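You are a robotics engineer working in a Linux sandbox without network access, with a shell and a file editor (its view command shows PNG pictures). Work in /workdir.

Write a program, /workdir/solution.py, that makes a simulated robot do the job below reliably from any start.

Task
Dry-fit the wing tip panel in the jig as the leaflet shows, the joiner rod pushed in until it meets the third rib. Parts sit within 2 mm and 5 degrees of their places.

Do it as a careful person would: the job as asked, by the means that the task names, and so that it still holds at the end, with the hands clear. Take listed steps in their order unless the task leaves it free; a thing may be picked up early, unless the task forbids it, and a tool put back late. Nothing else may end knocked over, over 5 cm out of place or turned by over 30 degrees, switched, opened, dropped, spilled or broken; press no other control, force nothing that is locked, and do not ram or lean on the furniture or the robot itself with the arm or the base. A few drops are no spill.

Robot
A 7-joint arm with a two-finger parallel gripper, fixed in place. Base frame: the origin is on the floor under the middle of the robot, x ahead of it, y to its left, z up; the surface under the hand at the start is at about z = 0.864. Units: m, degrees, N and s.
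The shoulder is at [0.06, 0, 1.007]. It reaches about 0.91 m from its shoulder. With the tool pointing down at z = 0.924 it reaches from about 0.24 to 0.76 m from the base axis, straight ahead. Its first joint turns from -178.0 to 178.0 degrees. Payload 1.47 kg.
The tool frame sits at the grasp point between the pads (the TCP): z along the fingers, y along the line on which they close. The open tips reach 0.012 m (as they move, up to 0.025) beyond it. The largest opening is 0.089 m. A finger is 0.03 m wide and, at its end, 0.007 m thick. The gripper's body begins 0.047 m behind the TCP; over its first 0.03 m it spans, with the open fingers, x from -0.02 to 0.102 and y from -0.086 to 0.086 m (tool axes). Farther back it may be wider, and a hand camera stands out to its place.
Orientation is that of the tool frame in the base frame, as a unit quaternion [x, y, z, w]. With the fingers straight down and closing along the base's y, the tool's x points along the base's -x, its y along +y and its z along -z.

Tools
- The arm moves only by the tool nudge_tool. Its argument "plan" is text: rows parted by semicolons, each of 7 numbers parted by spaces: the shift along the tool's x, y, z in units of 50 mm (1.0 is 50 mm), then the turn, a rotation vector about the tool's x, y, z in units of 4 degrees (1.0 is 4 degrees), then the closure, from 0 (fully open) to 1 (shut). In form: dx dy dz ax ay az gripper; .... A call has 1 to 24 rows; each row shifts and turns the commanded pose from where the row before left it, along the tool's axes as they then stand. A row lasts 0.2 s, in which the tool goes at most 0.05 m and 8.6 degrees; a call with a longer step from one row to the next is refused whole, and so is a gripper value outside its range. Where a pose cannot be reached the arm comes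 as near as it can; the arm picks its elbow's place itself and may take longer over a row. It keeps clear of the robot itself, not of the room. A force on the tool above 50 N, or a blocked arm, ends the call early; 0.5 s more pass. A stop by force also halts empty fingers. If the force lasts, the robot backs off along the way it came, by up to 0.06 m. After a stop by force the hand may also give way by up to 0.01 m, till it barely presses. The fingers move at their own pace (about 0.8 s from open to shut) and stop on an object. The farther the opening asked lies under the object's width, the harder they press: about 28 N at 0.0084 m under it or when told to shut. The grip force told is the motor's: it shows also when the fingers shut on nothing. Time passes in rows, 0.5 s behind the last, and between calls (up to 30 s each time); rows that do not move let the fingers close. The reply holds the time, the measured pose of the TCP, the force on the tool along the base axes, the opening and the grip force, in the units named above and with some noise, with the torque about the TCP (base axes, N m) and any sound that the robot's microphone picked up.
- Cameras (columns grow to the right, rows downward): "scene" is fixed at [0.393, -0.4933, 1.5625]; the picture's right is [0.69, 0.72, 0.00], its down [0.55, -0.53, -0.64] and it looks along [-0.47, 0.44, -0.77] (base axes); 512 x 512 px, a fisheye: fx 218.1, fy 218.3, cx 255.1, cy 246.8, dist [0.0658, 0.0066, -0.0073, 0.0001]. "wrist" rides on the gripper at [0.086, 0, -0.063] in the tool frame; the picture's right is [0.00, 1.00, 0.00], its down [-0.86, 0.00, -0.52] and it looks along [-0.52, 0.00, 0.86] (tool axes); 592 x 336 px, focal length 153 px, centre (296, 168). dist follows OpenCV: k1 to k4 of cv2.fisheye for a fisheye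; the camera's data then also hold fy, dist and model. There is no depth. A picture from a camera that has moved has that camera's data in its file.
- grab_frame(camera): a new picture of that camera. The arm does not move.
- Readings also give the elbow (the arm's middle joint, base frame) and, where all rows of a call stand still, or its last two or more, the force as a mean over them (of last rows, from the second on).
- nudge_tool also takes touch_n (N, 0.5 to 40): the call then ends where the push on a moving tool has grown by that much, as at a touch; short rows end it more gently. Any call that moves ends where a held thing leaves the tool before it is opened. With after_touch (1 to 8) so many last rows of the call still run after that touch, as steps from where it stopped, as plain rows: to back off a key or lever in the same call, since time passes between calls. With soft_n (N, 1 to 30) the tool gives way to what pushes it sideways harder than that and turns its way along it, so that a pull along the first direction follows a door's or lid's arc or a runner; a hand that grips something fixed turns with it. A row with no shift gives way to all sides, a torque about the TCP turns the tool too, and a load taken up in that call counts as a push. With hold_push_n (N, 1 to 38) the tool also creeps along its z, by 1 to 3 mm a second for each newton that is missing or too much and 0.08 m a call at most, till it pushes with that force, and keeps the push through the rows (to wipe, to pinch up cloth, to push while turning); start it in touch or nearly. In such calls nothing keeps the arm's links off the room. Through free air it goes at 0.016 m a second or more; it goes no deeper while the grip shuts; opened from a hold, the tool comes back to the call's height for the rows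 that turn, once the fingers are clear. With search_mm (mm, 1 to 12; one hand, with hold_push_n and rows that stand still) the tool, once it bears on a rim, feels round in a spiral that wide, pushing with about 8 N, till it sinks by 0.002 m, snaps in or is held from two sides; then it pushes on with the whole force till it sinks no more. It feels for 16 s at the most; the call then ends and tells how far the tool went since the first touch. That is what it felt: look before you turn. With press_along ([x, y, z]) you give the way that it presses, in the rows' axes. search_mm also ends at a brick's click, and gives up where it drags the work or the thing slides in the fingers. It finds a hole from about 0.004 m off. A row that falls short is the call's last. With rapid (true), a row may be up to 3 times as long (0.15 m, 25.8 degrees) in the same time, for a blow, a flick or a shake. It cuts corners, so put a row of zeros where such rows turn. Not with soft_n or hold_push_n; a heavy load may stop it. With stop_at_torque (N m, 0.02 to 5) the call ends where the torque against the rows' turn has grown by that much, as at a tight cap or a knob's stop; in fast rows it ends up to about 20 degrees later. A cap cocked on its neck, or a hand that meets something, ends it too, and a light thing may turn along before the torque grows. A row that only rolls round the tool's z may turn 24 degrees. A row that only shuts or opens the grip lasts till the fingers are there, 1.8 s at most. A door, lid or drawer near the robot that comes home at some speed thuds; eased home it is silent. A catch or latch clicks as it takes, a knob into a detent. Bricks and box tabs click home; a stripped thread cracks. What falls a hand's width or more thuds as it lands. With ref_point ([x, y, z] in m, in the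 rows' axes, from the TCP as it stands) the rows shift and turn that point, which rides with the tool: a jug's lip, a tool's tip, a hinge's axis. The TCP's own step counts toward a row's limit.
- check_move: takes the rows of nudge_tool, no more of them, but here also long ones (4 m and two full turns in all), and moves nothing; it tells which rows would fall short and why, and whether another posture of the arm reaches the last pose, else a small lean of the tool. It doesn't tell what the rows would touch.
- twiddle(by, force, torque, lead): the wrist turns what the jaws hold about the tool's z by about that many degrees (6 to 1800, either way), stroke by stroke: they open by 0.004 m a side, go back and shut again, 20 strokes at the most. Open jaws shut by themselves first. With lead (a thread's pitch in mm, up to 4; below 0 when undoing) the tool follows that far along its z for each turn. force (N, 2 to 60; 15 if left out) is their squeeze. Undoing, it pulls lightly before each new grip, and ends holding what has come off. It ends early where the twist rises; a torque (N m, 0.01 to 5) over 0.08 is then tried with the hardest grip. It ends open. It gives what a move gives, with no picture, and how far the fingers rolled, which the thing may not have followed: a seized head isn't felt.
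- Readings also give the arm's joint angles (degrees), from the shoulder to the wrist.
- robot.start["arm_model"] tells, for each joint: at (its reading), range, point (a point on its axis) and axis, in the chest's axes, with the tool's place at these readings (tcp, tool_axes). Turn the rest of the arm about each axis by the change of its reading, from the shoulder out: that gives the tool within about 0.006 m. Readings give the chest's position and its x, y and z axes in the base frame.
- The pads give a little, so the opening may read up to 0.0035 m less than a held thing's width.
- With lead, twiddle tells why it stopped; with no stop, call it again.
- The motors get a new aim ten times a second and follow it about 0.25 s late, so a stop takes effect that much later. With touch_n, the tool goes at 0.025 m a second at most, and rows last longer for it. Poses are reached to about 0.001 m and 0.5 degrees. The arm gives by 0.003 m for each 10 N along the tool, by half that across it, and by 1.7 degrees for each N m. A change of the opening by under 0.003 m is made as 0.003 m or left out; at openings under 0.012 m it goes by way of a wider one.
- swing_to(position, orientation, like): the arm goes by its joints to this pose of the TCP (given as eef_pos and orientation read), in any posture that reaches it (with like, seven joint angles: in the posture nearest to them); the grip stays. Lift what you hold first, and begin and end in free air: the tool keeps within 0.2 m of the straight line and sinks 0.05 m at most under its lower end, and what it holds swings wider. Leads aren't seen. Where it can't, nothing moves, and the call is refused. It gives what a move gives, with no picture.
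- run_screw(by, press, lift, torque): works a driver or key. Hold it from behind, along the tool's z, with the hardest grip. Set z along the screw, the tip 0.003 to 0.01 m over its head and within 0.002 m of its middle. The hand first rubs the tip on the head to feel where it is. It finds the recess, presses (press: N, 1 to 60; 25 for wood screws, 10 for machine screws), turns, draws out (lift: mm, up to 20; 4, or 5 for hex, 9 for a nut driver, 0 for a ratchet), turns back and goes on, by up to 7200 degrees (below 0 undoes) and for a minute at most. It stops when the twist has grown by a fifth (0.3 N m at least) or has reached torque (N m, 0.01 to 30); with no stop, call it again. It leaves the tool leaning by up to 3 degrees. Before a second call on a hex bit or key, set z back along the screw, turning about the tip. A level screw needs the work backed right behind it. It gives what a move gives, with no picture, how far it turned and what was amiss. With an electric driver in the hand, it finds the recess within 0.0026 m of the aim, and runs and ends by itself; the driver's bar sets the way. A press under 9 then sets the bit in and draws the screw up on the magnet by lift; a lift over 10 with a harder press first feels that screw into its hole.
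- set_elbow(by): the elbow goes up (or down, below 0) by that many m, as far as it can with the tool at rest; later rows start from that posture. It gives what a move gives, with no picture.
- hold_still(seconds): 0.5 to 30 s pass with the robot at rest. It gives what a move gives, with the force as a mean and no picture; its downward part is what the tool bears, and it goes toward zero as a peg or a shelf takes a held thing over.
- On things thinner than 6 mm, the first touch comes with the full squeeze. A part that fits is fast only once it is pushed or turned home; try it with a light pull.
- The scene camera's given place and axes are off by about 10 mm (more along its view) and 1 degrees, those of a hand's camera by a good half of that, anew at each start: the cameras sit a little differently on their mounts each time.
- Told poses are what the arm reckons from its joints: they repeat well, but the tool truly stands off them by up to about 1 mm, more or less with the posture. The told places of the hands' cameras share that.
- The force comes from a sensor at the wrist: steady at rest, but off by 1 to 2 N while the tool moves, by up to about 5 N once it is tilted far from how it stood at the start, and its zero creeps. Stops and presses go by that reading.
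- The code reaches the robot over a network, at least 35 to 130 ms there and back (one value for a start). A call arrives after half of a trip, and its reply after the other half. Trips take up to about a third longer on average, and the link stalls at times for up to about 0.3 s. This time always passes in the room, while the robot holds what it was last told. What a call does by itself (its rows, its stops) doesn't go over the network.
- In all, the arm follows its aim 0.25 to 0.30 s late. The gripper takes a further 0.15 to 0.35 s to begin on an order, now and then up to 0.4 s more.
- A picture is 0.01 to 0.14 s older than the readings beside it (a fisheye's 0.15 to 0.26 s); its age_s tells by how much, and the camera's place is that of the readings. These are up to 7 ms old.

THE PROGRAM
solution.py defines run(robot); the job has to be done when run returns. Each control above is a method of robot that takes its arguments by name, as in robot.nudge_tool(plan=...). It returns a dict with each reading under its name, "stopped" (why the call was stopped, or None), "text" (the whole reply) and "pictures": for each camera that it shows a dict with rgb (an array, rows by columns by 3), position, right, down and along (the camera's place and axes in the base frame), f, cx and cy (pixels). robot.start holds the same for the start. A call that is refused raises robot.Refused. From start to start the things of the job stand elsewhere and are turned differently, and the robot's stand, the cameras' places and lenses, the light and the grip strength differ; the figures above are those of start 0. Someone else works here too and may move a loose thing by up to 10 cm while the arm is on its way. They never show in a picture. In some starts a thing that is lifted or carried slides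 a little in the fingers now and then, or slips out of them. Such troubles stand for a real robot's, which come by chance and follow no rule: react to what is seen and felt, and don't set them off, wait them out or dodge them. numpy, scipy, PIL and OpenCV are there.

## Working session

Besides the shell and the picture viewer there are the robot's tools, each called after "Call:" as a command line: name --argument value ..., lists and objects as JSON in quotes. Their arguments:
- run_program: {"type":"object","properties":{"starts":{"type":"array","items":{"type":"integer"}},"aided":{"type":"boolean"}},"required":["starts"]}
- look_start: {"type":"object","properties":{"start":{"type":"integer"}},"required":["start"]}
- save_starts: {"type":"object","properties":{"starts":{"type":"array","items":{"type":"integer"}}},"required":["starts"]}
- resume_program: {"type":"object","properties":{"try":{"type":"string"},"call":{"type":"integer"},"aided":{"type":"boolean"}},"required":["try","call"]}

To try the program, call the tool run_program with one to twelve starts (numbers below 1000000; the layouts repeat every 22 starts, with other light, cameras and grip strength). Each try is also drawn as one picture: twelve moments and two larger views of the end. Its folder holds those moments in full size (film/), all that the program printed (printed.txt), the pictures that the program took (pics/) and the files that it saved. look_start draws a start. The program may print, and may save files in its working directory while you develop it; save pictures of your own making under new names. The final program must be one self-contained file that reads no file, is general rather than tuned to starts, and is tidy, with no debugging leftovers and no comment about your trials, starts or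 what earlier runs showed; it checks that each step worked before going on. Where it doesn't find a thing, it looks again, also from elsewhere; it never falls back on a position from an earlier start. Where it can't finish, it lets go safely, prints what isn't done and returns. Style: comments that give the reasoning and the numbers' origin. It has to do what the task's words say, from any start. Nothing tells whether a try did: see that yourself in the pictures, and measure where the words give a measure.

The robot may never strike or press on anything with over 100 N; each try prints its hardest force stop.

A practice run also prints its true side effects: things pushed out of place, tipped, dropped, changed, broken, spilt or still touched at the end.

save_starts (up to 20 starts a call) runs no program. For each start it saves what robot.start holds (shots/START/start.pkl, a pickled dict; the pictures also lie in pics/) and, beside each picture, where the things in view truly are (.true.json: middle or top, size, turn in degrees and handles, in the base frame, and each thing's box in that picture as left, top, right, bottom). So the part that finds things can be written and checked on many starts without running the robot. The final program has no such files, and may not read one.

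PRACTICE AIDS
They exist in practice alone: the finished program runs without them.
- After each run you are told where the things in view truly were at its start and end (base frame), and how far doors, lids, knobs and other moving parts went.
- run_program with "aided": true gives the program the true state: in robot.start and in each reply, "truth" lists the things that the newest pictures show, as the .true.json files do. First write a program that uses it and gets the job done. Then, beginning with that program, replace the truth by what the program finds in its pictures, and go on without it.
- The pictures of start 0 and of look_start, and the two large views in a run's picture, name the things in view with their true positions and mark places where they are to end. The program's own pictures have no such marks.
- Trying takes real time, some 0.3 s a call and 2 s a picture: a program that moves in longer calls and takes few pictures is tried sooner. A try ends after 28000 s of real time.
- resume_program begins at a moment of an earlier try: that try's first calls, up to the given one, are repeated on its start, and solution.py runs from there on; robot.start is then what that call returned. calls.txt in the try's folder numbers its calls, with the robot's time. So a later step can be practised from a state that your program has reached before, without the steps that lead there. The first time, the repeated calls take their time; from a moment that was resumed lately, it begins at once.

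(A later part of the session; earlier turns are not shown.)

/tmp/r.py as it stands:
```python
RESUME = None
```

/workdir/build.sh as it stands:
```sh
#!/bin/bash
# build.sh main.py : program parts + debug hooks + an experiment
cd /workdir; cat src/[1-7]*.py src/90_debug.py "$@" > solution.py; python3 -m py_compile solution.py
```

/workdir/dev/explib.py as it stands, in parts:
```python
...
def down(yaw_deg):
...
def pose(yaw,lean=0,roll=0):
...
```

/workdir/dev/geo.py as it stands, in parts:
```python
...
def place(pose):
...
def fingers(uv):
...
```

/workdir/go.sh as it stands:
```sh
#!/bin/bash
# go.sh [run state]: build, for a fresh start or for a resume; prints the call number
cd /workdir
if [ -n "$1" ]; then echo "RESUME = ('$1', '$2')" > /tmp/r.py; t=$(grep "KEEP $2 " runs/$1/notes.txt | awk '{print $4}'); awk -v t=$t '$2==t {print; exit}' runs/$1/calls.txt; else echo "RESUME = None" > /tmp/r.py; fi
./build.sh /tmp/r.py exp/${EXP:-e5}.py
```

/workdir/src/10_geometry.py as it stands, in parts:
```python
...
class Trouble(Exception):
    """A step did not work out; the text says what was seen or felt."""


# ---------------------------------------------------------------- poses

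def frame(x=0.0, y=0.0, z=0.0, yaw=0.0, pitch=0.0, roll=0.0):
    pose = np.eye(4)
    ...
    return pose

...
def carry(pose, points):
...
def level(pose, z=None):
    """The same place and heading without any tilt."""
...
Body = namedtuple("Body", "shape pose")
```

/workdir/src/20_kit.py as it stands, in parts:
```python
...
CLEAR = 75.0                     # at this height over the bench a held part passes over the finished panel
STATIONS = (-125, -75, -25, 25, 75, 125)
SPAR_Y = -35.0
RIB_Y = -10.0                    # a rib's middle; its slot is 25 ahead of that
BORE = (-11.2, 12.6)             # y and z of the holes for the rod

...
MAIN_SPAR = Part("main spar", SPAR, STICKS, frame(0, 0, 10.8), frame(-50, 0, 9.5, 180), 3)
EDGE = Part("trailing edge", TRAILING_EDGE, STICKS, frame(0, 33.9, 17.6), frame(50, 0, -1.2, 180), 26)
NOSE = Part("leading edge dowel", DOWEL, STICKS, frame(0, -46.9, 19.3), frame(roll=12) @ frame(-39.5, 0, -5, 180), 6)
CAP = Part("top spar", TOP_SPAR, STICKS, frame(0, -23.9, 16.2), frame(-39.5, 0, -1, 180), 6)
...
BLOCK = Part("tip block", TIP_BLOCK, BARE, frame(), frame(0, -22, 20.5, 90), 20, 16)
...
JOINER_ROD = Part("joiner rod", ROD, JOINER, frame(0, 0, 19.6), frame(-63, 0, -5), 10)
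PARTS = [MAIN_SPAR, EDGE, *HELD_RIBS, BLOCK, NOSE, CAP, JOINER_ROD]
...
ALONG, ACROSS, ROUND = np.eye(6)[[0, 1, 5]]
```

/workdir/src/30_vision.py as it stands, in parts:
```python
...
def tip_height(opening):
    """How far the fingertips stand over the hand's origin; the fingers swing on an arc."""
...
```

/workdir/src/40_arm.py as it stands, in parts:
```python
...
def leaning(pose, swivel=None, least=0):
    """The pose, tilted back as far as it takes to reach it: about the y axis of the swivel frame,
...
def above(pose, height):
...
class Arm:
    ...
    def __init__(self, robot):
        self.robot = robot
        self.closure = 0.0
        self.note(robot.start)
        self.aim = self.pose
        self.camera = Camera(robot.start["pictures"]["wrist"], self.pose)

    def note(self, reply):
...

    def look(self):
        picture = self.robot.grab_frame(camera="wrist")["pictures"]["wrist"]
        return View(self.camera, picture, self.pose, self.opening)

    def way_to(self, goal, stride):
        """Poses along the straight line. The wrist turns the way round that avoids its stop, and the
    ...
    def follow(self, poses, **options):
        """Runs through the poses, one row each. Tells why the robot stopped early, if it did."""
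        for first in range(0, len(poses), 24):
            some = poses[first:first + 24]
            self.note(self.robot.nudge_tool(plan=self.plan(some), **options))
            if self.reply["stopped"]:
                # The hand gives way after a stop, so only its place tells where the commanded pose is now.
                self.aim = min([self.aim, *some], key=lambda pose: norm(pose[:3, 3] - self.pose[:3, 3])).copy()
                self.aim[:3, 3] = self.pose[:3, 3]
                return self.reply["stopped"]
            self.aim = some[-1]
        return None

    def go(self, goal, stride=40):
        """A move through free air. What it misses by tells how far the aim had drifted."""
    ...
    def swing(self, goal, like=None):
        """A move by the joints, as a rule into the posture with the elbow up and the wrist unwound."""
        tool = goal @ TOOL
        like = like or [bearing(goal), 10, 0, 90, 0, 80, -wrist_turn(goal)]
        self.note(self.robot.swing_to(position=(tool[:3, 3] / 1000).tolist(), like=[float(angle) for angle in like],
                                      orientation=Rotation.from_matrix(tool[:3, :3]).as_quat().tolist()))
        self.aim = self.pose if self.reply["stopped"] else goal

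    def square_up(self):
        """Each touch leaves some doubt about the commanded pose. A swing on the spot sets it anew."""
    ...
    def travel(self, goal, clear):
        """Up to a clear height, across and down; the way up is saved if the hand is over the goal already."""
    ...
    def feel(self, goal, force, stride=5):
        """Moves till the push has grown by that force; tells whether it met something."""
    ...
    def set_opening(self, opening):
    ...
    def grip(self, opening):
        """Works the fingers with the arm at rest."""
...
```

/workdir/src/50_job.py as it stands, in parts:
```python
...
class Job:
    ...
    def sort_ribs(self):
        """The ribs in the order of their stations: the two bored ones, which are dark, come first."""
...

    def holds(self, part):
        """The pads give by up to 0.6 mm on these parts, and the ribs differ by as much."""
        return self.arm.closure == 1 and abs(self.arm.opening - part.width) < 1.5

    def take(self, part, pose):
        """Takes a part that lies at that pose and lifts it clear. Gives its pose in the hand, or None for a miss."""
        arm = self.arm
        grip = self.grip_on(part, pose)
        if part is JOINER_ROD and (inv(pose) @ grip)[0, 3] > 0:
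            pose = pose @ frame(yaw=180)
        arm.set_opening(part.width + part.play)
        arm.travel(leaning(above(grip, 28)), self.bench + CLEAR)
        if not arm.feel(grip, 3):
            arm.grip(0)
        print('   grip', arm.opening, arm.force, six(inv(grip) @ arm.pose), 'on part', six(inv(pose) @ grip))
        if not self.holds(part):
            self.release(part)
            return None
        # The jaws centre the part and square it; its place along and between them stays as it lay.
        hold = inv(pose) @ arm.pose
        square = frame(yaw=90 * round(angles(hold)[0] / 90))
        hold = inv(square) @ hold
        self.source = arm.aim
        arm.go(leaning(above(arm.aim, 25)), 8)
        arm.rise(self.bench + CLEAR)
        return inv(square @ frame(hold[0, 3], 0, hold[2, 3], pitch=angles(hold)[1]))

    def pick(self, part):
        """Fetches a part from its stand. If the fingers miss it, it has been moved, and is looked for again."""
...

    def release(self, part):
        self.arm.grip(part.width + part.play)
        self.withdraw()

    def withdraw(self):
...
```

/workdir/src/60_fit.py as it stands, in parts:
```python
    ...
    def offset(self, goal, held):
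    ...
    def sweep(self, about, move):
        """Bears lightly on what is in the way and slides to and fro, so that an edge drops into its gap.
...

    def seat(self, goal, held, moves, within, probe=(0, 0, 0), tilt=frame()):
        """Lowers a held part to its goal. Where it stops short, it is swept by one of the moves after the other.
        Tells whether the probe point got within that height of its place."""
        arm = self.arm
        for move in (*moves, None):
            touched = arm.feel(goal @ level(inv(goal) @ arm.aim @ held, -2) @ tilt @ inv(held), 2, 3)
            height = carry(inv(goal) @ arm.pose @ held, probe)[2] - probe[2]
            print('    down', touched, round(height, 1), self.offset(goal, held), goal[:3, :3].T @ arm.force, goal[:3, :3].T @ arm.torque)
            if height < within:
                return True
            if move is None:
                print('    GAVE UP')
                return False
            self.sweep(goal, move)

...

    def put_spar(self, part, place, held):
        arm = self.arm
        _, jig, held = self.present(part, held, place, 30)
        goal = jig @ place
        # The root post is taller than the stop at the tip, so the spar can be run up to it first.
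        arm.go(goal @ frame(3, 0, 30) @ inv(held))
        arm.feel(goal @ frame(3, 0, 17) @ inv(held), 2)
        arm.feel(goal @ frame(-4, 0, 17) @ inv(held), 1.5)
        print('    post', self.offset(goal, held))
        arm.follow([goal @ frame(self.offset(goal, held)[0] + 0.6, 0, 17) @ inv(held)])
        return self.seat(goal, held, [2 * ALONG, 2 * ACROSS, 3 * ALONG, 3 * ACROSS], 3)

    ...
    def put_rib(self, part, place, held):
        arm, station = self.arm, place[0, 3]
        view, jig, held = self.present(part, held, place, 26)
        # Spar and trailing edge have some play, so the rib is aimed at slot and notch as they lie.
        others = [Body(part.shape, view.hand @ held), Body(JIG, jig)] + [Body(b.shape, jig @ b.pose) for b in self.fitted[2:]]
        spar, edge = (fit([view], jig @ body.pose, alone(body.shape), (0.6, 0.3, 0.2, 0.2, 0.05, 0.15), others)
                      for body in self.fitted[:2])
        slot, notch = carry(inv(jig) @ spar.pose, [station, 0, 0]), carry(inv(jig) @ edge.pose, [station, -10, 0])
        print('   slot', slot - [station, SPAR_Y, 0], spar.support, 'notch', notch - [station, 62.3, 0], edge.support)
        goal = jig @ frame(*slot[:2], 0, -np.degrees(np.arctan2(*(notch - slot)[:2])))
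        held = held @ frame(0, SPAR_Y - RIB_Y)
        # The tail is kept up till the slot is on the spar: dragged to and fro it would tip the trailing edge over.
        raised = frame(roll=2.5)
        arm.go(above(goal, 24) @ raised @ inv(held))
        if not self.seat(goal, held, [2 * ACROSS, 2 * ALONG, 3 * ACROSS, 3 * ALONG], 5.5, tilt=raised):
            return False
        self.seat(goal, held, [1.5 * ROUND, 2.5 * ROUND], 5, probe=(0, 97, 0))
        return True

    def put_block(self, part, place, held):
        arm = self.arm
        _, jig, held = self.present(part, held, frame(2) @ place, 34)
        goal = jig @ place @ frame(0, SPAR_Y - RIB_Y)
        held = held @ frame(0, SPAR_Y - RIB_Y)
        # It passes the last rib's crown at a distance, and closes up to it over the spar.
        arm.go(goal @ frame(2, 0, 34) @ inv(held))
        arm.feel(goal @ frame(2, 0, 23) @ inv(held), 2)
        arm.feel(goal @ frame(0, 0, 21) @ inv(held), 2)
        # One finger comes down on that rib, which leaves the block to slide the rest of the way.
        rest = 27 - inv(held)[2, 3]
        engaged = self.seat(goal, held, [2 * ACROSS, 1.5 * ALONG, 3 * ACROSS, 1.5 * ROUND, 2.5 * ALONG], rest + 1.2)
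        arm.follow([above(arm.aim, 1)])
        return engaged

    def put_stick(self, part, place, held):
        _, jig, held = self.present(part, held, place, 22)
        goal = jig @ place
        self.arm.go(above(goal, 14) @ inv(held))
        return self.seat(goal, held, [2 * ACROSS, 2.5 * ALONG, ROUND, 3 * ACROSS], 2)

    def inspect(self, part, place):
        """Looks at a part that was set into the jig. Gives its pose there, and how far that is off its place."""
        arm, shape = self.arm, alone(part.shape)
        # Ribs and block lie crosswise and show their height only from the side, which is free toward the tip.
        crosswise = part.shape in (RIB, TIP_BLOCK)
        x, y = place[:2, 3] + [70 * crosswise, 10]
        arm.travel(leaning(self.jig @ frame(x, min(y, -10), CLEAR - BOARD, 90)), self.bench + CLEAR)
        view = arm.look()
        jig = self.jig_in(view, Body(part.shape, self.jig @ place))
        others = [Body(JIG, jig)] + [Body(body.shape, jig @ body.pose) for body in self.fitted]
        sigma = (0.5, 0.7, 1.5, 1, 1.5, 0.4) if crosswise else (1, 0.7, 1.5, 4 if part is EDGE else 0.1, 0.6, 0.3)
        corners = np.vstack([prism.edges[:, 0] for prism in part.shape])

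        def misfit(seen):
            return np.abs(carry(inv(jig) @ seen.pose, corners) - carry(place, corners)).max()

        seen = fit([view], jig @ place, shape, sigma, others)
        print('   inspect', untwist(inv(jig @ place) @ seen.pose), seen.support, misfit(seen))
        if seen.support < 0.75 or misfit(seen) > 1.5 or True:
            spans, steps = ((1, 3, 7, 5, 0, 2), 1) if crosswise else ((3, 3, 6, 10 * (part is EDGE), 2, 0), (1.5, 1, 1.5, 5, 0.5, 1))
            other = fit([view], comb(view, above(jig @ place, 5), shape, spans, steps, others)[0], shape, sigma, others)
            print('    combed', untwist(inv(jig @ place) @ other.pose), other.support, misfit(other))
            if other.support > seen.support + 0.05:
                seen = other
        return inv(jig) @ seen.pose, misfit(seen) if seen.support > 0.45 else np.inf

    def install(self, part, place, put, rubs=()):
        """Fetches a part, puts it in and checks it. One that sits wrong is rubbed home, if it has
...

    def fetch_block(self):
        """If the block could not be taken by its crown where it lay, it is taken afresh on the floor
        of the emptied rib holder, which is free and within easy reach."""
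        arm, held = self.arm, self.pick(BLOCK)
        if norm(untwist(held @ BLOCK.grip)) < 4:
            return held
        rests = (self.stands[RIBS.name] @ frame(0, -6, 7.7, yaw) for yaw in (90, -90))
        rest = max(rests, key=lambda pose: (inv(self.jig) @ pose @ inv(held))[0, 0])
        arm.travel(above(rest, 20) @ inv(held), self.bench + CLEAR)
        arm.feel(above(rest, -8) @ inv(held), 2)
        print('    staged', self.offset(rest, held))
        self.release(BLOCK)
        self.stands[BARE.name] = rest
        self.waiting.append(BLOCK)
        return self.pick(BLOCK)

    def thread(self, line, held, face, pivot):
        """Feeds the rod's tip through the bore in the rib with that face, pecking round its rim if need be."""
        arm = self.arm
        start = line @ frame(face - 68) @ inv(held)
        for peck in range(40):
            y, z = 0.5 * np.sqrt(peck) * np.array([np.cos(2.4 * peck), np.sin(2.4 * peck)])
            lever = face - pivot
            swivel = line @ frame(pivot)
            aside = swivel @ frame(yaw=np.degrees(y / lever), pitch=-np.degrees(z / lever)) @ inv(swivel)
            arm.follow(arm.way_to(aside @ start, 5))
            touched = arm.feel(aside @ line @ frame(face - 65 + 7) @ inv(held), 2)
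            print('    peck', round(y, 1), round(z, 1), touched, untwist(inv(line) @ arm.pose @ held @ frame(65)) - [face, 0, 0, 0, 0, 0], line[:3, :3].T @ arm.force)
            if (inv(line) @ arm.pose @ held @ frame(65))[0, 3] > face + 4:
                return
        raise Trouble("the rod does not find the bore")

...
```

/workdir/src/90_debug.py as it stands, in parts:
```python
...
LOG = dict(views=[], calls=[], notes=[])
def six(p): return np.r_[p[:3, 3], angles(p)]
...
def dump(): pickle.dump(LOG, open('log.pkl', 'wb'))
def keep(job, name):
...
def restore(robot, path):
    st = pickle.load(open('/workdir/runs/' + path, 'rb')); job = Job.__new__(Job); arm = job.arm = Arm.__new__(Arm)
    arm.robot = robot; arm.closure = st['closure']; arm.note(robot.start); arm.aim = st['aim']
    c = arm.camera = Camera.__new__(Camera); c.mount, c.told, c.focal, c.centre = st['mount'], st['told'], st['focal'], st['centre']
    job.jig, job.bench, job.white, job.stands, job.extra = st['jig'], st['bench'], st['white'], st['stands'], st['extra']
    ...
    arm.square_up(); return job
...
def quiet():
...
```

View /workdir/v/a.png

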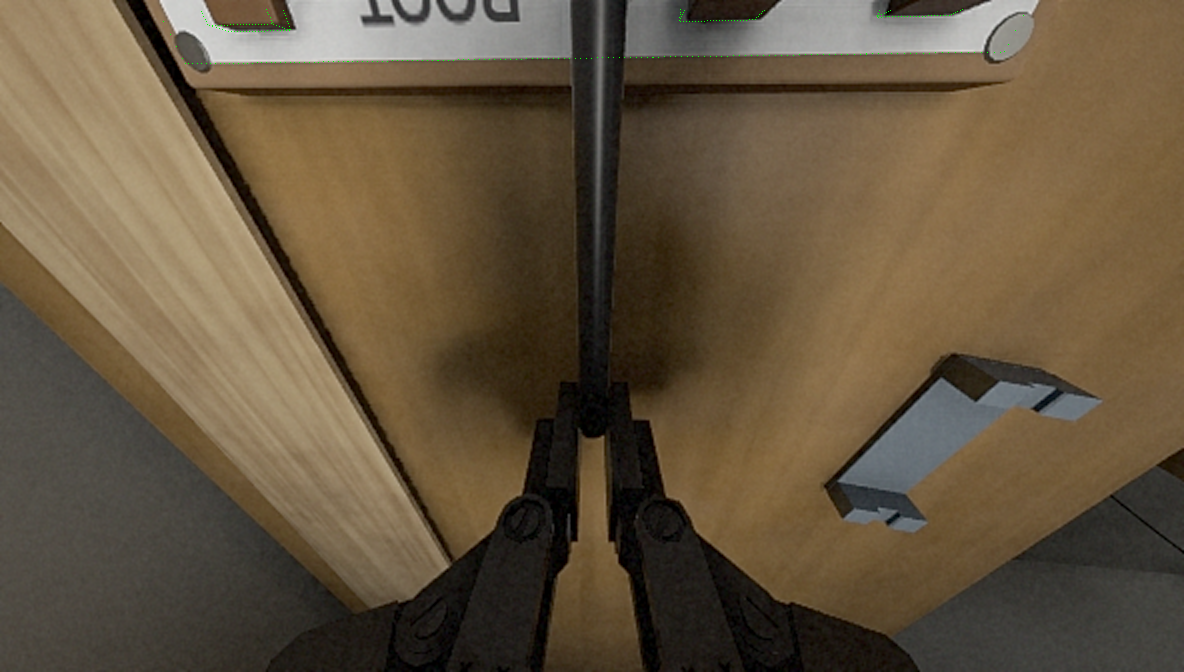

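```bash
cd /workdir; cp -r src old/src_025; python3 - <<'E'
import re
def sub(f,a,b,n=1):
    t=open(f).read(); assert t.count(a)>=1,(f,a); open(f,'w').write(t.replace(a,b) if n==0 else t.replace(a,b,n))
sub('src/10_geometry.py','''the text says what was seen or felt."""
''','''the text says what was seen or felt."""


class Dropped(Trouble):
    """A part has left the fingers."""
''')
sub('src/40_arm.py','''        self.closure = 0.0
        self.note(robot.start)''','''        self.closure = 0.0
        self.part = None                 # what the fingers hold
        self.note(robot.start)''')
sub('src/40_arm.py','''    def look(self):''','''    def holds(self, part):
        """The pads give by up to 0.6 mm on these parts, and the ribs differ by as much."""
        return self.closure == 1 and abs(self.opening - part.width) < 1.5

    def check_hold(self):
        if self.part and not self.holds(self.part):
            part, self.part = self.part, None
            raise Dropped(f"the {part.name} slipped out of the fingers")

    def look(self):''')
sub('src/40_arm.py','''            if self.reply["stopped"]:
                # The hand gives way after a stop, so only its place tells where the commanded pose is now.
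                self.aim = min([self.aim, *some], key=lambda pose: norm(pose[:3, 3] - self.pose[:3, 3])).copy()
                self.aim[:3, 3] = self.pose[:3, 3]
                return self.reply["stopped"]
            self.aim = some[-1]
        return None
''','''            if self.reply["stopped"]:
                # The hand gives way after a stop, so only its place tells where the commanded pose is now.
                self.aim = min([self.aim, *some], key=lambda pose: norm(pose[:3, 3] - self.pose[:3, 3])).copy()
                self.aim[:3, 3] = self.pose[:3, 3]
                break
            self.aim = some[-1]
        self.check_hold()
        return self.reply["stopped"]
''')
sub('src/40_arm.py','''        self.aim = self.pose if self.reply["stopped"] else goal
''','''        self.aim = self.pose if self.reply["stopped"] else goal
        self.check_hold()
''')
sub('src/50_job.py','''    def holds(self, part):
        """The pads give by up to 0.6 mm on these parts, and the ribs differ by as much."""
        return self.arm.closure == 1 and abs(self.arm.opening - part.width) < 1.5

''','')
sub('src/50_job.py','''        if not self.holds(part):
            self.release(part)
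            return None
''','''        if not arm.holds(part):
            self.release(part)
            return None
''')
sub('src/50_job.py','''        self.source = arm.aim
''','''        arm.part, self.source = part, arm.aim
''')
sub('src/50_job.py','''    def release(self, part):
        self.arm.grip(part.width + part.play)
''','''    def put_back(self):
        """Returns what the hand holds to where it was taken."""
        arm, part = self.arm, self.arm.part
        self.withdraw()
        arm.travel(leaning(above(self.source, 25)), self.bench + CLEAR)
        self.seat(level(self.source), inv(self.source) @ level(self.source), [1.5 * ALONG, 1.5 * ACROSS] * 2, 3)
        self.release(part)

    def release(self, part):
        self.arm.part = None
        self.arm.grip(part.width + part.play)
''')
sub('src/90_debug.py',"arm.robot = robot;","arm.robot = robot; arm.part = None;")

t=open('src/60_fit.py').read()
a=t.index('    def seat('); b=t.index('    def put_spar(')
t=t[:a]+'''    def seat(self, goal, held, moves, within, probe=(0, 0, 0), tilt=frame(), beyond=2):
        """Lowers a held part to its goal. Where it stops short, it is swept by one of the moves after the other,
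        till the probe point is within that height of its place. Gives the height that is left."""
        arm = self.arm
        for move in (*moves, None):
            touched = arm.feel(goal @ level(inv(goal) @ arm.aim @ held, -beyond) @ tilt @ inv(held), 2, 3)
            height = carry(inv(goal) @ arm.pose @ held, probe)[2] - probe[2]
            print('    down', touched, round(height, 1), self.offset(goal, held), goal[:3, :3].T @ arm.force)
            if height < within or move is None:
                return height
            self.sweep(goal, move)

    def press(self, point, moves):
        """Feels with the shut fingertips how far a part's top stands over that point of the jig. A part that stands
        proud is rubbed to and fro, so that it slides off whatever it rides on. The hand leans, so only the
        tips' edge on the robot's side bears."""
        arm, spot = self.arm, self.jig @ frame(*point)
        hand = leaning(spot @ frame(0, 7, -tip_height(0), 180), spot @ frame(yaw=90), least=12)
        arm.set_opening(0)
        arm.travel(leaning(above(hand, 14)), self.bench + CLEAR)
        print('   press', point)
        height = self.seat(spot, inv(hand) @ spot, moves, 1, beyond=4)
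        self.withdraw()
        return height

'''+t[b:]
t=t.replace("3 * ALONG, 3 * ACROSS], 3)","3 * ALONG, 3 * ACROSS], 3) < 5.5")
t=t.replace("if not self.seat(goal, held, [2 * ACROSS, 2 * ALONG, 3 * ACROSS, 3 * ALONG], 5.5, tilt=raised):","if self.seat(goal, held, [2 * ACROSS, 2 * ALONG, 3 * ACROSS, 3 * ALONG], 5.5, tilt=raised) >= 5.5:")
t=t.replace("""        engaged = self.seat(goal, held, [2 * ACROSS, 1.5 * ALONG, 3 * ACROSS, 1.5 * ROUND, 2.5 * ALONG], rest + 1.2)
        arm.follow([above(arm.aim, 1)])
        return engaged
""","""        height = self.seat(goal, held, [2 * ACROSS, 1.5 * ALONG, 3 * ACROSS, 1.5 * ROUND, 2.5 * ALONG], rest + 1.2)
        arm.follow([above(arm.aim, 1)])
        return height < 14
""")
t=t.replace("""        return self.seat(goal, held, [2 * ACROSS, 2.5 * ALONG, ROUND, 3 * ACROSS], 2)
""","""        return self.seat(goal, held, [2 * ACROSS, 2.5 * ALONG, ROUND, 3 * ACROSS], 2) < 4
""")
a=t.index('    def inspect('); b=t.index('    def fetch_block(')
t=t[:a]+'''    def install(self, part, place, put, marks):
        """Fetches a part, puts it in and feels at the marks whether it is down. One that is not is taken up
        and put in again."""
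        proud = None
        for attempt in range(6):
            try:
                if proud is None:
                    held = self.fetch_block() if part is BLOCK else self.pick(part)
                else:
                    held = self.take(part, above(self.jig @ place, proud))
                    if held is None:
                        raise Trouble(f"the {part.name} is lost")
                # Let go too high a part may fall over, so it gets more tries in the same grip.
                for again in range(3):
                    if put(part, place, held):
                        break
                    print('    GAVE UP')
                    self.withdraw()
            except Dropped as trouble:
                print('DROPPED', trouble)
                self.release(part)
                self.waiting += [part] * (part not in self.waiting)
                proud = None
                continue
            self.release(part)
            heights = [self.press(*mark) for mark in marks]
            print('   heights', np.round(heights, 1))
            if -2.5 < min(heights) and max(heights) < 1.5:
                self.fitted.append(Body(part.shape, place))
                return
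            proud = max(np.mean(heights), 0)
        raise Trouble(f"the {part.name} does not go into its place")

'''+t[b:]
a=t.index('    def thread(')
t=t[:a]+'''    def thread(self, tip, face, lever):
        """Feeds the rod's tip through the bore in the rib with that face, pecking round its rim if need be.
        For that the rod swivels about a point that far behind the face."""
        arm = self.arm
        line = arm.aim @ tip @ frame(face - (inv(self.jig) @ arm.aim @ tip)[0, 3])
        for peck in range(60):
            y, z = 0.45 * np.sqrt(peck) * np.array([np.cos(2.4 * peck), np.sin(2.4 * peck)])
            aside = line @ frame(-lever) @ frame(yaw=np.degrees(y / lever), pitch=-np.degrees(z / lever)) @ frame(lever)
            arm.follow(arm.way_to(aside @ frame(-3) @ inv(tip), 5))
            before = six(inv(self.jig) @ arm.pose @ tip)
            touched = arm.feel(aside @ frame(7) @ inv(tip), 1.5)
            print('    peck', round(y, 1), round(z, 1), touched, before[1:3], six(inv(self.jig) @ arm.pose @ tip) - [face, 0, 0, 0, 0, 0], self.jig[:3, :3].T @ arm.force)
            if (inv(self.jig) @ arm.pose @ tip)[0, 3] > face + 4:
                return
        raise Trouble("the rod does not find the bore")

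    def ease(self, tip):
        """The ribs are loose, and a rod that is fed too high lifts them. So it is let down onto the bore's floor."""
        arm = self.arm
        touched = arm.feel(above(arm.aim, -3), 0.7, 1)
        print('    eased', touched, six(inv(self.jig) @ arm.pose @ tip), self.jig[:3, :3].T @ arm.force)

    def fit_rod(self):
        arm, part, jig = self.arm, JOINER_ROD, self.jig
        tip = self.pick(part) @ frame(65)
        # The rod is round, so the hand can lean about it to reach the far end of the jig.
        high = jig @ frame(-136, BORE[0], 25)
        tip = inv(leaning(high @ inv(tip), high @ frame(yaw=90))) @ high
        arm.travel(high @ inv(tip), self.bench + CLEAR)
        # The camera cannot tell how high the tip is in the hand; a touch on the plan can.
        touched = arm.feel(above(high, -24) @ inv(tip), 0.7, 2)
        print('    plan', touched, six(inv(jig) @ arm.pose @ tip), jig[:3, :3].T @ arm.force)
        tip = tip @ frame(z=5 - (inv(jig) @ arm.pose @ tip)[2, 3])
        arm.go(jig @ frame(-136, *BORE) @ inv(tip), 5)
        self.thread(tip, -126.5, 128)
        self.ease(tip)
        arm.feel(arm.aim @ tip @ frame(40) @ inv(tip), 3)
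        self.ease(tip)
        self.thread(tip, -76.5, 50)
        self.ease(tip)
        arm.feel(jig @ frame(-180 - (inv(jig) @ arm.pose)[0, 3]) @ inv(jig) @ arm.aim, 3)
        print('    fed', six(inv(jig) @ arm.pose @ tip), jig[:3, :3].T @ arm.force)
        arm.part = None
        arm.grip(22)
        line = jig @ frame(0, *BORE)
        arm.go(line @ frame(-28) @ inv(line) @ arm.aim, 10)
        arm.grip(0)
        pusher = leaning(line @ frame(-208, 4, -6), line @ frame(-208, 0, 0, 90))
        arm.go(pusher)
        arm.feel(line @ frame(41) @ inv(line) @ pusher, 3)
        print('    pushed', six(inv(line) @ arm.pose @ frame(15.7)))
        arm.go(line @ frame(-12) @ inv(line) @ arm.aim, 10)
        self.withdraw()
'''
open('src/60_fit.py','w').write(t)
sub('src/20_kit.py','BORE = (-11.2, 12.6)','BORE = (-11.0, 12.3)')
E
cat > exp/e5.py <<'E'
def ends(y, z, moves): return [((x, y, z), moves) for x in (-100, 100)]
def rib_marks(x): return [((x, 45, 11.7), [1.5 * ALONG, 2.5 * ALONG]), ((x, -28, 26.9), [ACROSS])]
M = dict(spar=ends(-39.5, 17.4, [2 * ALONG]), edge=ends(75, 3.7, [2.5 * ACROSS, 2.5 * ALONG]),
         block=[((145, -28, 26.9), [2 * ALONG, 2 * ROUND, 2 * ACROSS]), ((145, 45, 11.7), [1.5 * ALONG])],
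         nose=ends(-78, 15.6, [2 * ACROSS, 2 * ALONG]), cap=ends(-40, 26.6, [2 * ACROSS, 2 * ALONG]))
def steps(job):
    def sort(): job.extra = [p.name for p in job.sort_ribs()]; print(job.extra)
    rib = lambda k: [p for p in PARTS if p.name == job.extra[k]][0]
    S = [('survey', job.survey), ('spar', lambda: job.install(MAIN_SPAR, frame(0, SPAR_Y), job.put_spar, M['spar'])),
         ('edge', lambda: job.install(EDGE, frame(0, 72.2), job.put_edge, M['edge'])), ('sort', sort)]
    S += [(f'rib{k + 1}', lambda k=k, x=x: job.install(rib(k), frame(x, RIB_Y), job.put_rib, rib_marks(x))) for k, x in enumerate(STATIONS)]
    S += [('block', lambda: job.install(BLOCK, frame(137.3, RIB_Y), job.put_block, M['block'])),
          ('nose', lambda: job.install(NOSE, frame(-10.5, -74, 13.5), job.put_stick, M['nose'])), ('cap', lambda: job.install(CAP, frame(-10.5, -35, 21), job.put_stick, M['cap'])), ('rod', job.fit_rod)]
    S += [('final', lambda: print('   heights', np.round([job.press(*m) for m in M['edge'] + rib_marks(-125) + rib_marks(-75) + M['nose'] + M['cap']], 1)))]
    return S
def run(robot):
    quiet()
    job = restore(robot, RESUME[0] + f'/state_{RESUME[1]}.pkl') if RESUME else Job(robot); arm = job.arm
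    try:
        S = steps(job); names = [n for n, f in S]
        for name, f in S[names.index(RESUME[1]) + 1 if RESUME else 0:]:
            f(); LOG['jig'] = job.jig; keep(job, name)
    except Exception as e: print(traceback.format_exc()); builtins.print(repr(e))
    dump()
E
./go.sh 025_start13 cap
```

```text
306 436.8 s nudge_tool
```

Call:
resume_program --try "025_start13" --call 306 --aided true

```text
start 13: the program ran to its end; ended at 580 s after 98 calls; force stops 0; side effects: none; picture: runs/026_start13/film.png
truly, at the start (base frame, m): slotted main spar middle [0.214, 0.398, 0.884], turned -39.0 degrees; notched trailing edge middle [0.236, 0.425, 0.886], turned -39.0 degrees; bored root rib middle [0.603, 0.257, 0.886], turned -57.0 degrees; bored root rib middle [0.557, 0.328, 0.886], turned -57.0 degrees; outer rib middle [0.541, 0.351, 0.886], turned -57.0 degrees; outer rib middle [0.572, 0.304, 0.886], turned -57.0 degrees; outer rib middle [0.588, 0.281, 0.886], turned -57.0 degrees; outer rib middle [0.618, 0.234, 0.886], turned -57.0 degrees; slotted tip block middle [0.096, 0.764, 0.877], turned 35.0 degrees; leading edge dowel middle [0.184, 0.362, 0.883], turned -39.0 degrees; square top spar middle [0.199, 0.38, 0.883], turned -39.0 degrees; carbon joiner rod middle [0.018, 0.622, 0.884], turned -54.0 degrees; stick rest middle [0.213, 0.397, 0.873], turned -39.0 degrees
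truly, at the end (base frame, m): slotted main spar middle [0.315, 0.498, 0.889], turned -45.0 degrees; notched trailing edge middle [0.39, 0.574, 0.884], turned -45.0 degrees; bored root rib middle [0.279, 0.569, 0.893], turned -45.0 degrees; bored root rib middle [0.244, 0.604, 0.893], turned -45.0 degrees; outer rib middle [0.315, 0.533, 0.893], turned -45.0 degrees; outer rib middle [0.35, 0.498, 0.893], turned -45.0 degrees; outer rib middle [0.385, 0.463, 0.893], turned -45.0 degrees; outer rib middle [0.421, 0.428, 0.893], turned -45.0 degrees; slotted tip block middle [0.427, 0.416, 0.893], turned -45.0 degrees; leading edge dowel middle [0.28, 0.478, 0.893], turned -45.0 degrees; square top spar middle [0.307, 0.506, 0.904], turned -45.0 degrees; carbon joiner rod middle [0.267, 0.579, 0.892], turned 135.0 degrees; stick rest middle [0.213, 0.397, 0.873], turned -40.0 degrees; rib holder middle [0.577, 0.292, 0.872], turned -57.0 degrees; waxed paper carton middle [0.615, 0.502, 0.889], turned -51.0 degrees; wing panel leaflet middle [0.556, 0.639, 1.179], turned -47.0 degrees
truly, parts that move: upper right workbench drawer slides from 0 (shut) to 300 (open) mm: 0 at the start, 0 to 0 on the way, 0 at the end; lower right workbench drawer slides from 0 (shut) to 300 (open) mm: 0 at the start, 0 to 0 on the way, 0 at the end
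```

```bash
cd /workdir; cut -c1-170 runs/026_start13/notes.txt
```

```text
joiner rod stand [-0.33  0.01 -0.32  0.04 -0.07 -0.54] 0.78
   part [ 0.36  0.1  -0.09 -0.04 -0.03 -0.  ] 0.93
   grip 9.9 [-0.1  0.4  0.2] [-0.06  0.36 -0.22  0.04  0.1  -0.05] on part [-63.  -0.  -5.  -0.   0.   0.]
    plan True [-136.01  -10.26    3.1     0.27    0.09    0.26] [-0.21  0.35 -0.1 ]
    peck 0.0 0.0 False [-10.88  12.72] [  7.2  -10.84  13.42   0.26  -0.19  -0.12] [-0.35  0.21 -0.1 ]
    eased True [-119.62  -10.91   12.55    0.26   -0.3    -0.08] [-0.36  0.49  0.2 ]
    eased True [-79.28 -11.38  11.71  -0.09   0.08  -0.11] [-0.43  0.28  0.3 ]
    peck 0.0 0.0 True [-11.34  11.38] [  5.99 -11.62  11.71  -0.09   0.08  -0.11] [-0.14  0.71  0.3 ]
    eased True [-70.65 -11.62  11.71  -0.09   0.08  -0.11] [-0.36  0.63  0.6 ]
    fed [-51.6  -11.56  11.56  -0.23   0.23  -0.04] [-0.36  0.49 -0.3 ]
    pushed [-154.78    3.48   -6.32   -0.15    0.06   -0.15]
KEEP rod t 493.3
   press (-100, 75, 3.7)
    down True -0.9 [-0.52  0.28 -0.93  0.    0.14  0.07] [-0.    0.42  0.6 ]
   press (100, 75, 3.7)
    down True -0.9 [-0.05 -0.07 -0.93  0.    0.14  0.07] [-0.35  0.21  0.9 ]
   press (-125, 45, 11.7)
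    down True -1.2 [-0.45 -0.14 -1.23  0.04  0.05 -0.05] [-0.71  0.56  0.8 ]
   press (-125, -28, 26.9)
    down True -1.1 [ 0.03  0.08 -1.13  0.    0.14  0.07] [-0.36  0.92  0.7 ]
   press (-75, 45, 11.7)
    down True -1.4 [-0.45 -0.14 -1.43  0.05  0.04  0.06] [-0.43  0.85  0.8 ]
   press (-75, -28, 26.9)
    down True -1.2 [-0.19  0.15 -1.23  0.    0.14  0.07] [-0.43  0.71  0.9 ]
   press (-100, -78, 15.6)
    down True -0.0 [-0.37  0.2  -0.03  0.    0.14  0.07] [-0.64  0.49  0.4 ]
   press (100, -78, 15.6)
    down True -0.6 [-0.61  0.82 -0.63  0.    0.14  0.07] [-0.21  0.49  0.7 ]
   press (-100, -40, 26.6)
    down True -0.2 [-0.03  0.45 -0.23  0.    0.14  0.07] [-0.43  0.99  0.4 ]
   press (100, -40, 26.6)
    down True -0.3 [-0.34  0.3  -0.33  0.    0.14  0.07] [-0.36  0.63  0.9 ]
   heights [-0.9 -0.9 -1.2 -1.1 -1.4 -1.2 -0.  -0.6 -0.2 -0.3]
KEEP final t 580.1
```

```bash
cd /workdir; sed -i 's/if -2.5 < min(heights) and max(heights) < 1.5:/if -3 < min(heights) and max(heights) < 1.5:/' src/60_fit.py; ./go.sh
```

```text
(no output)
```

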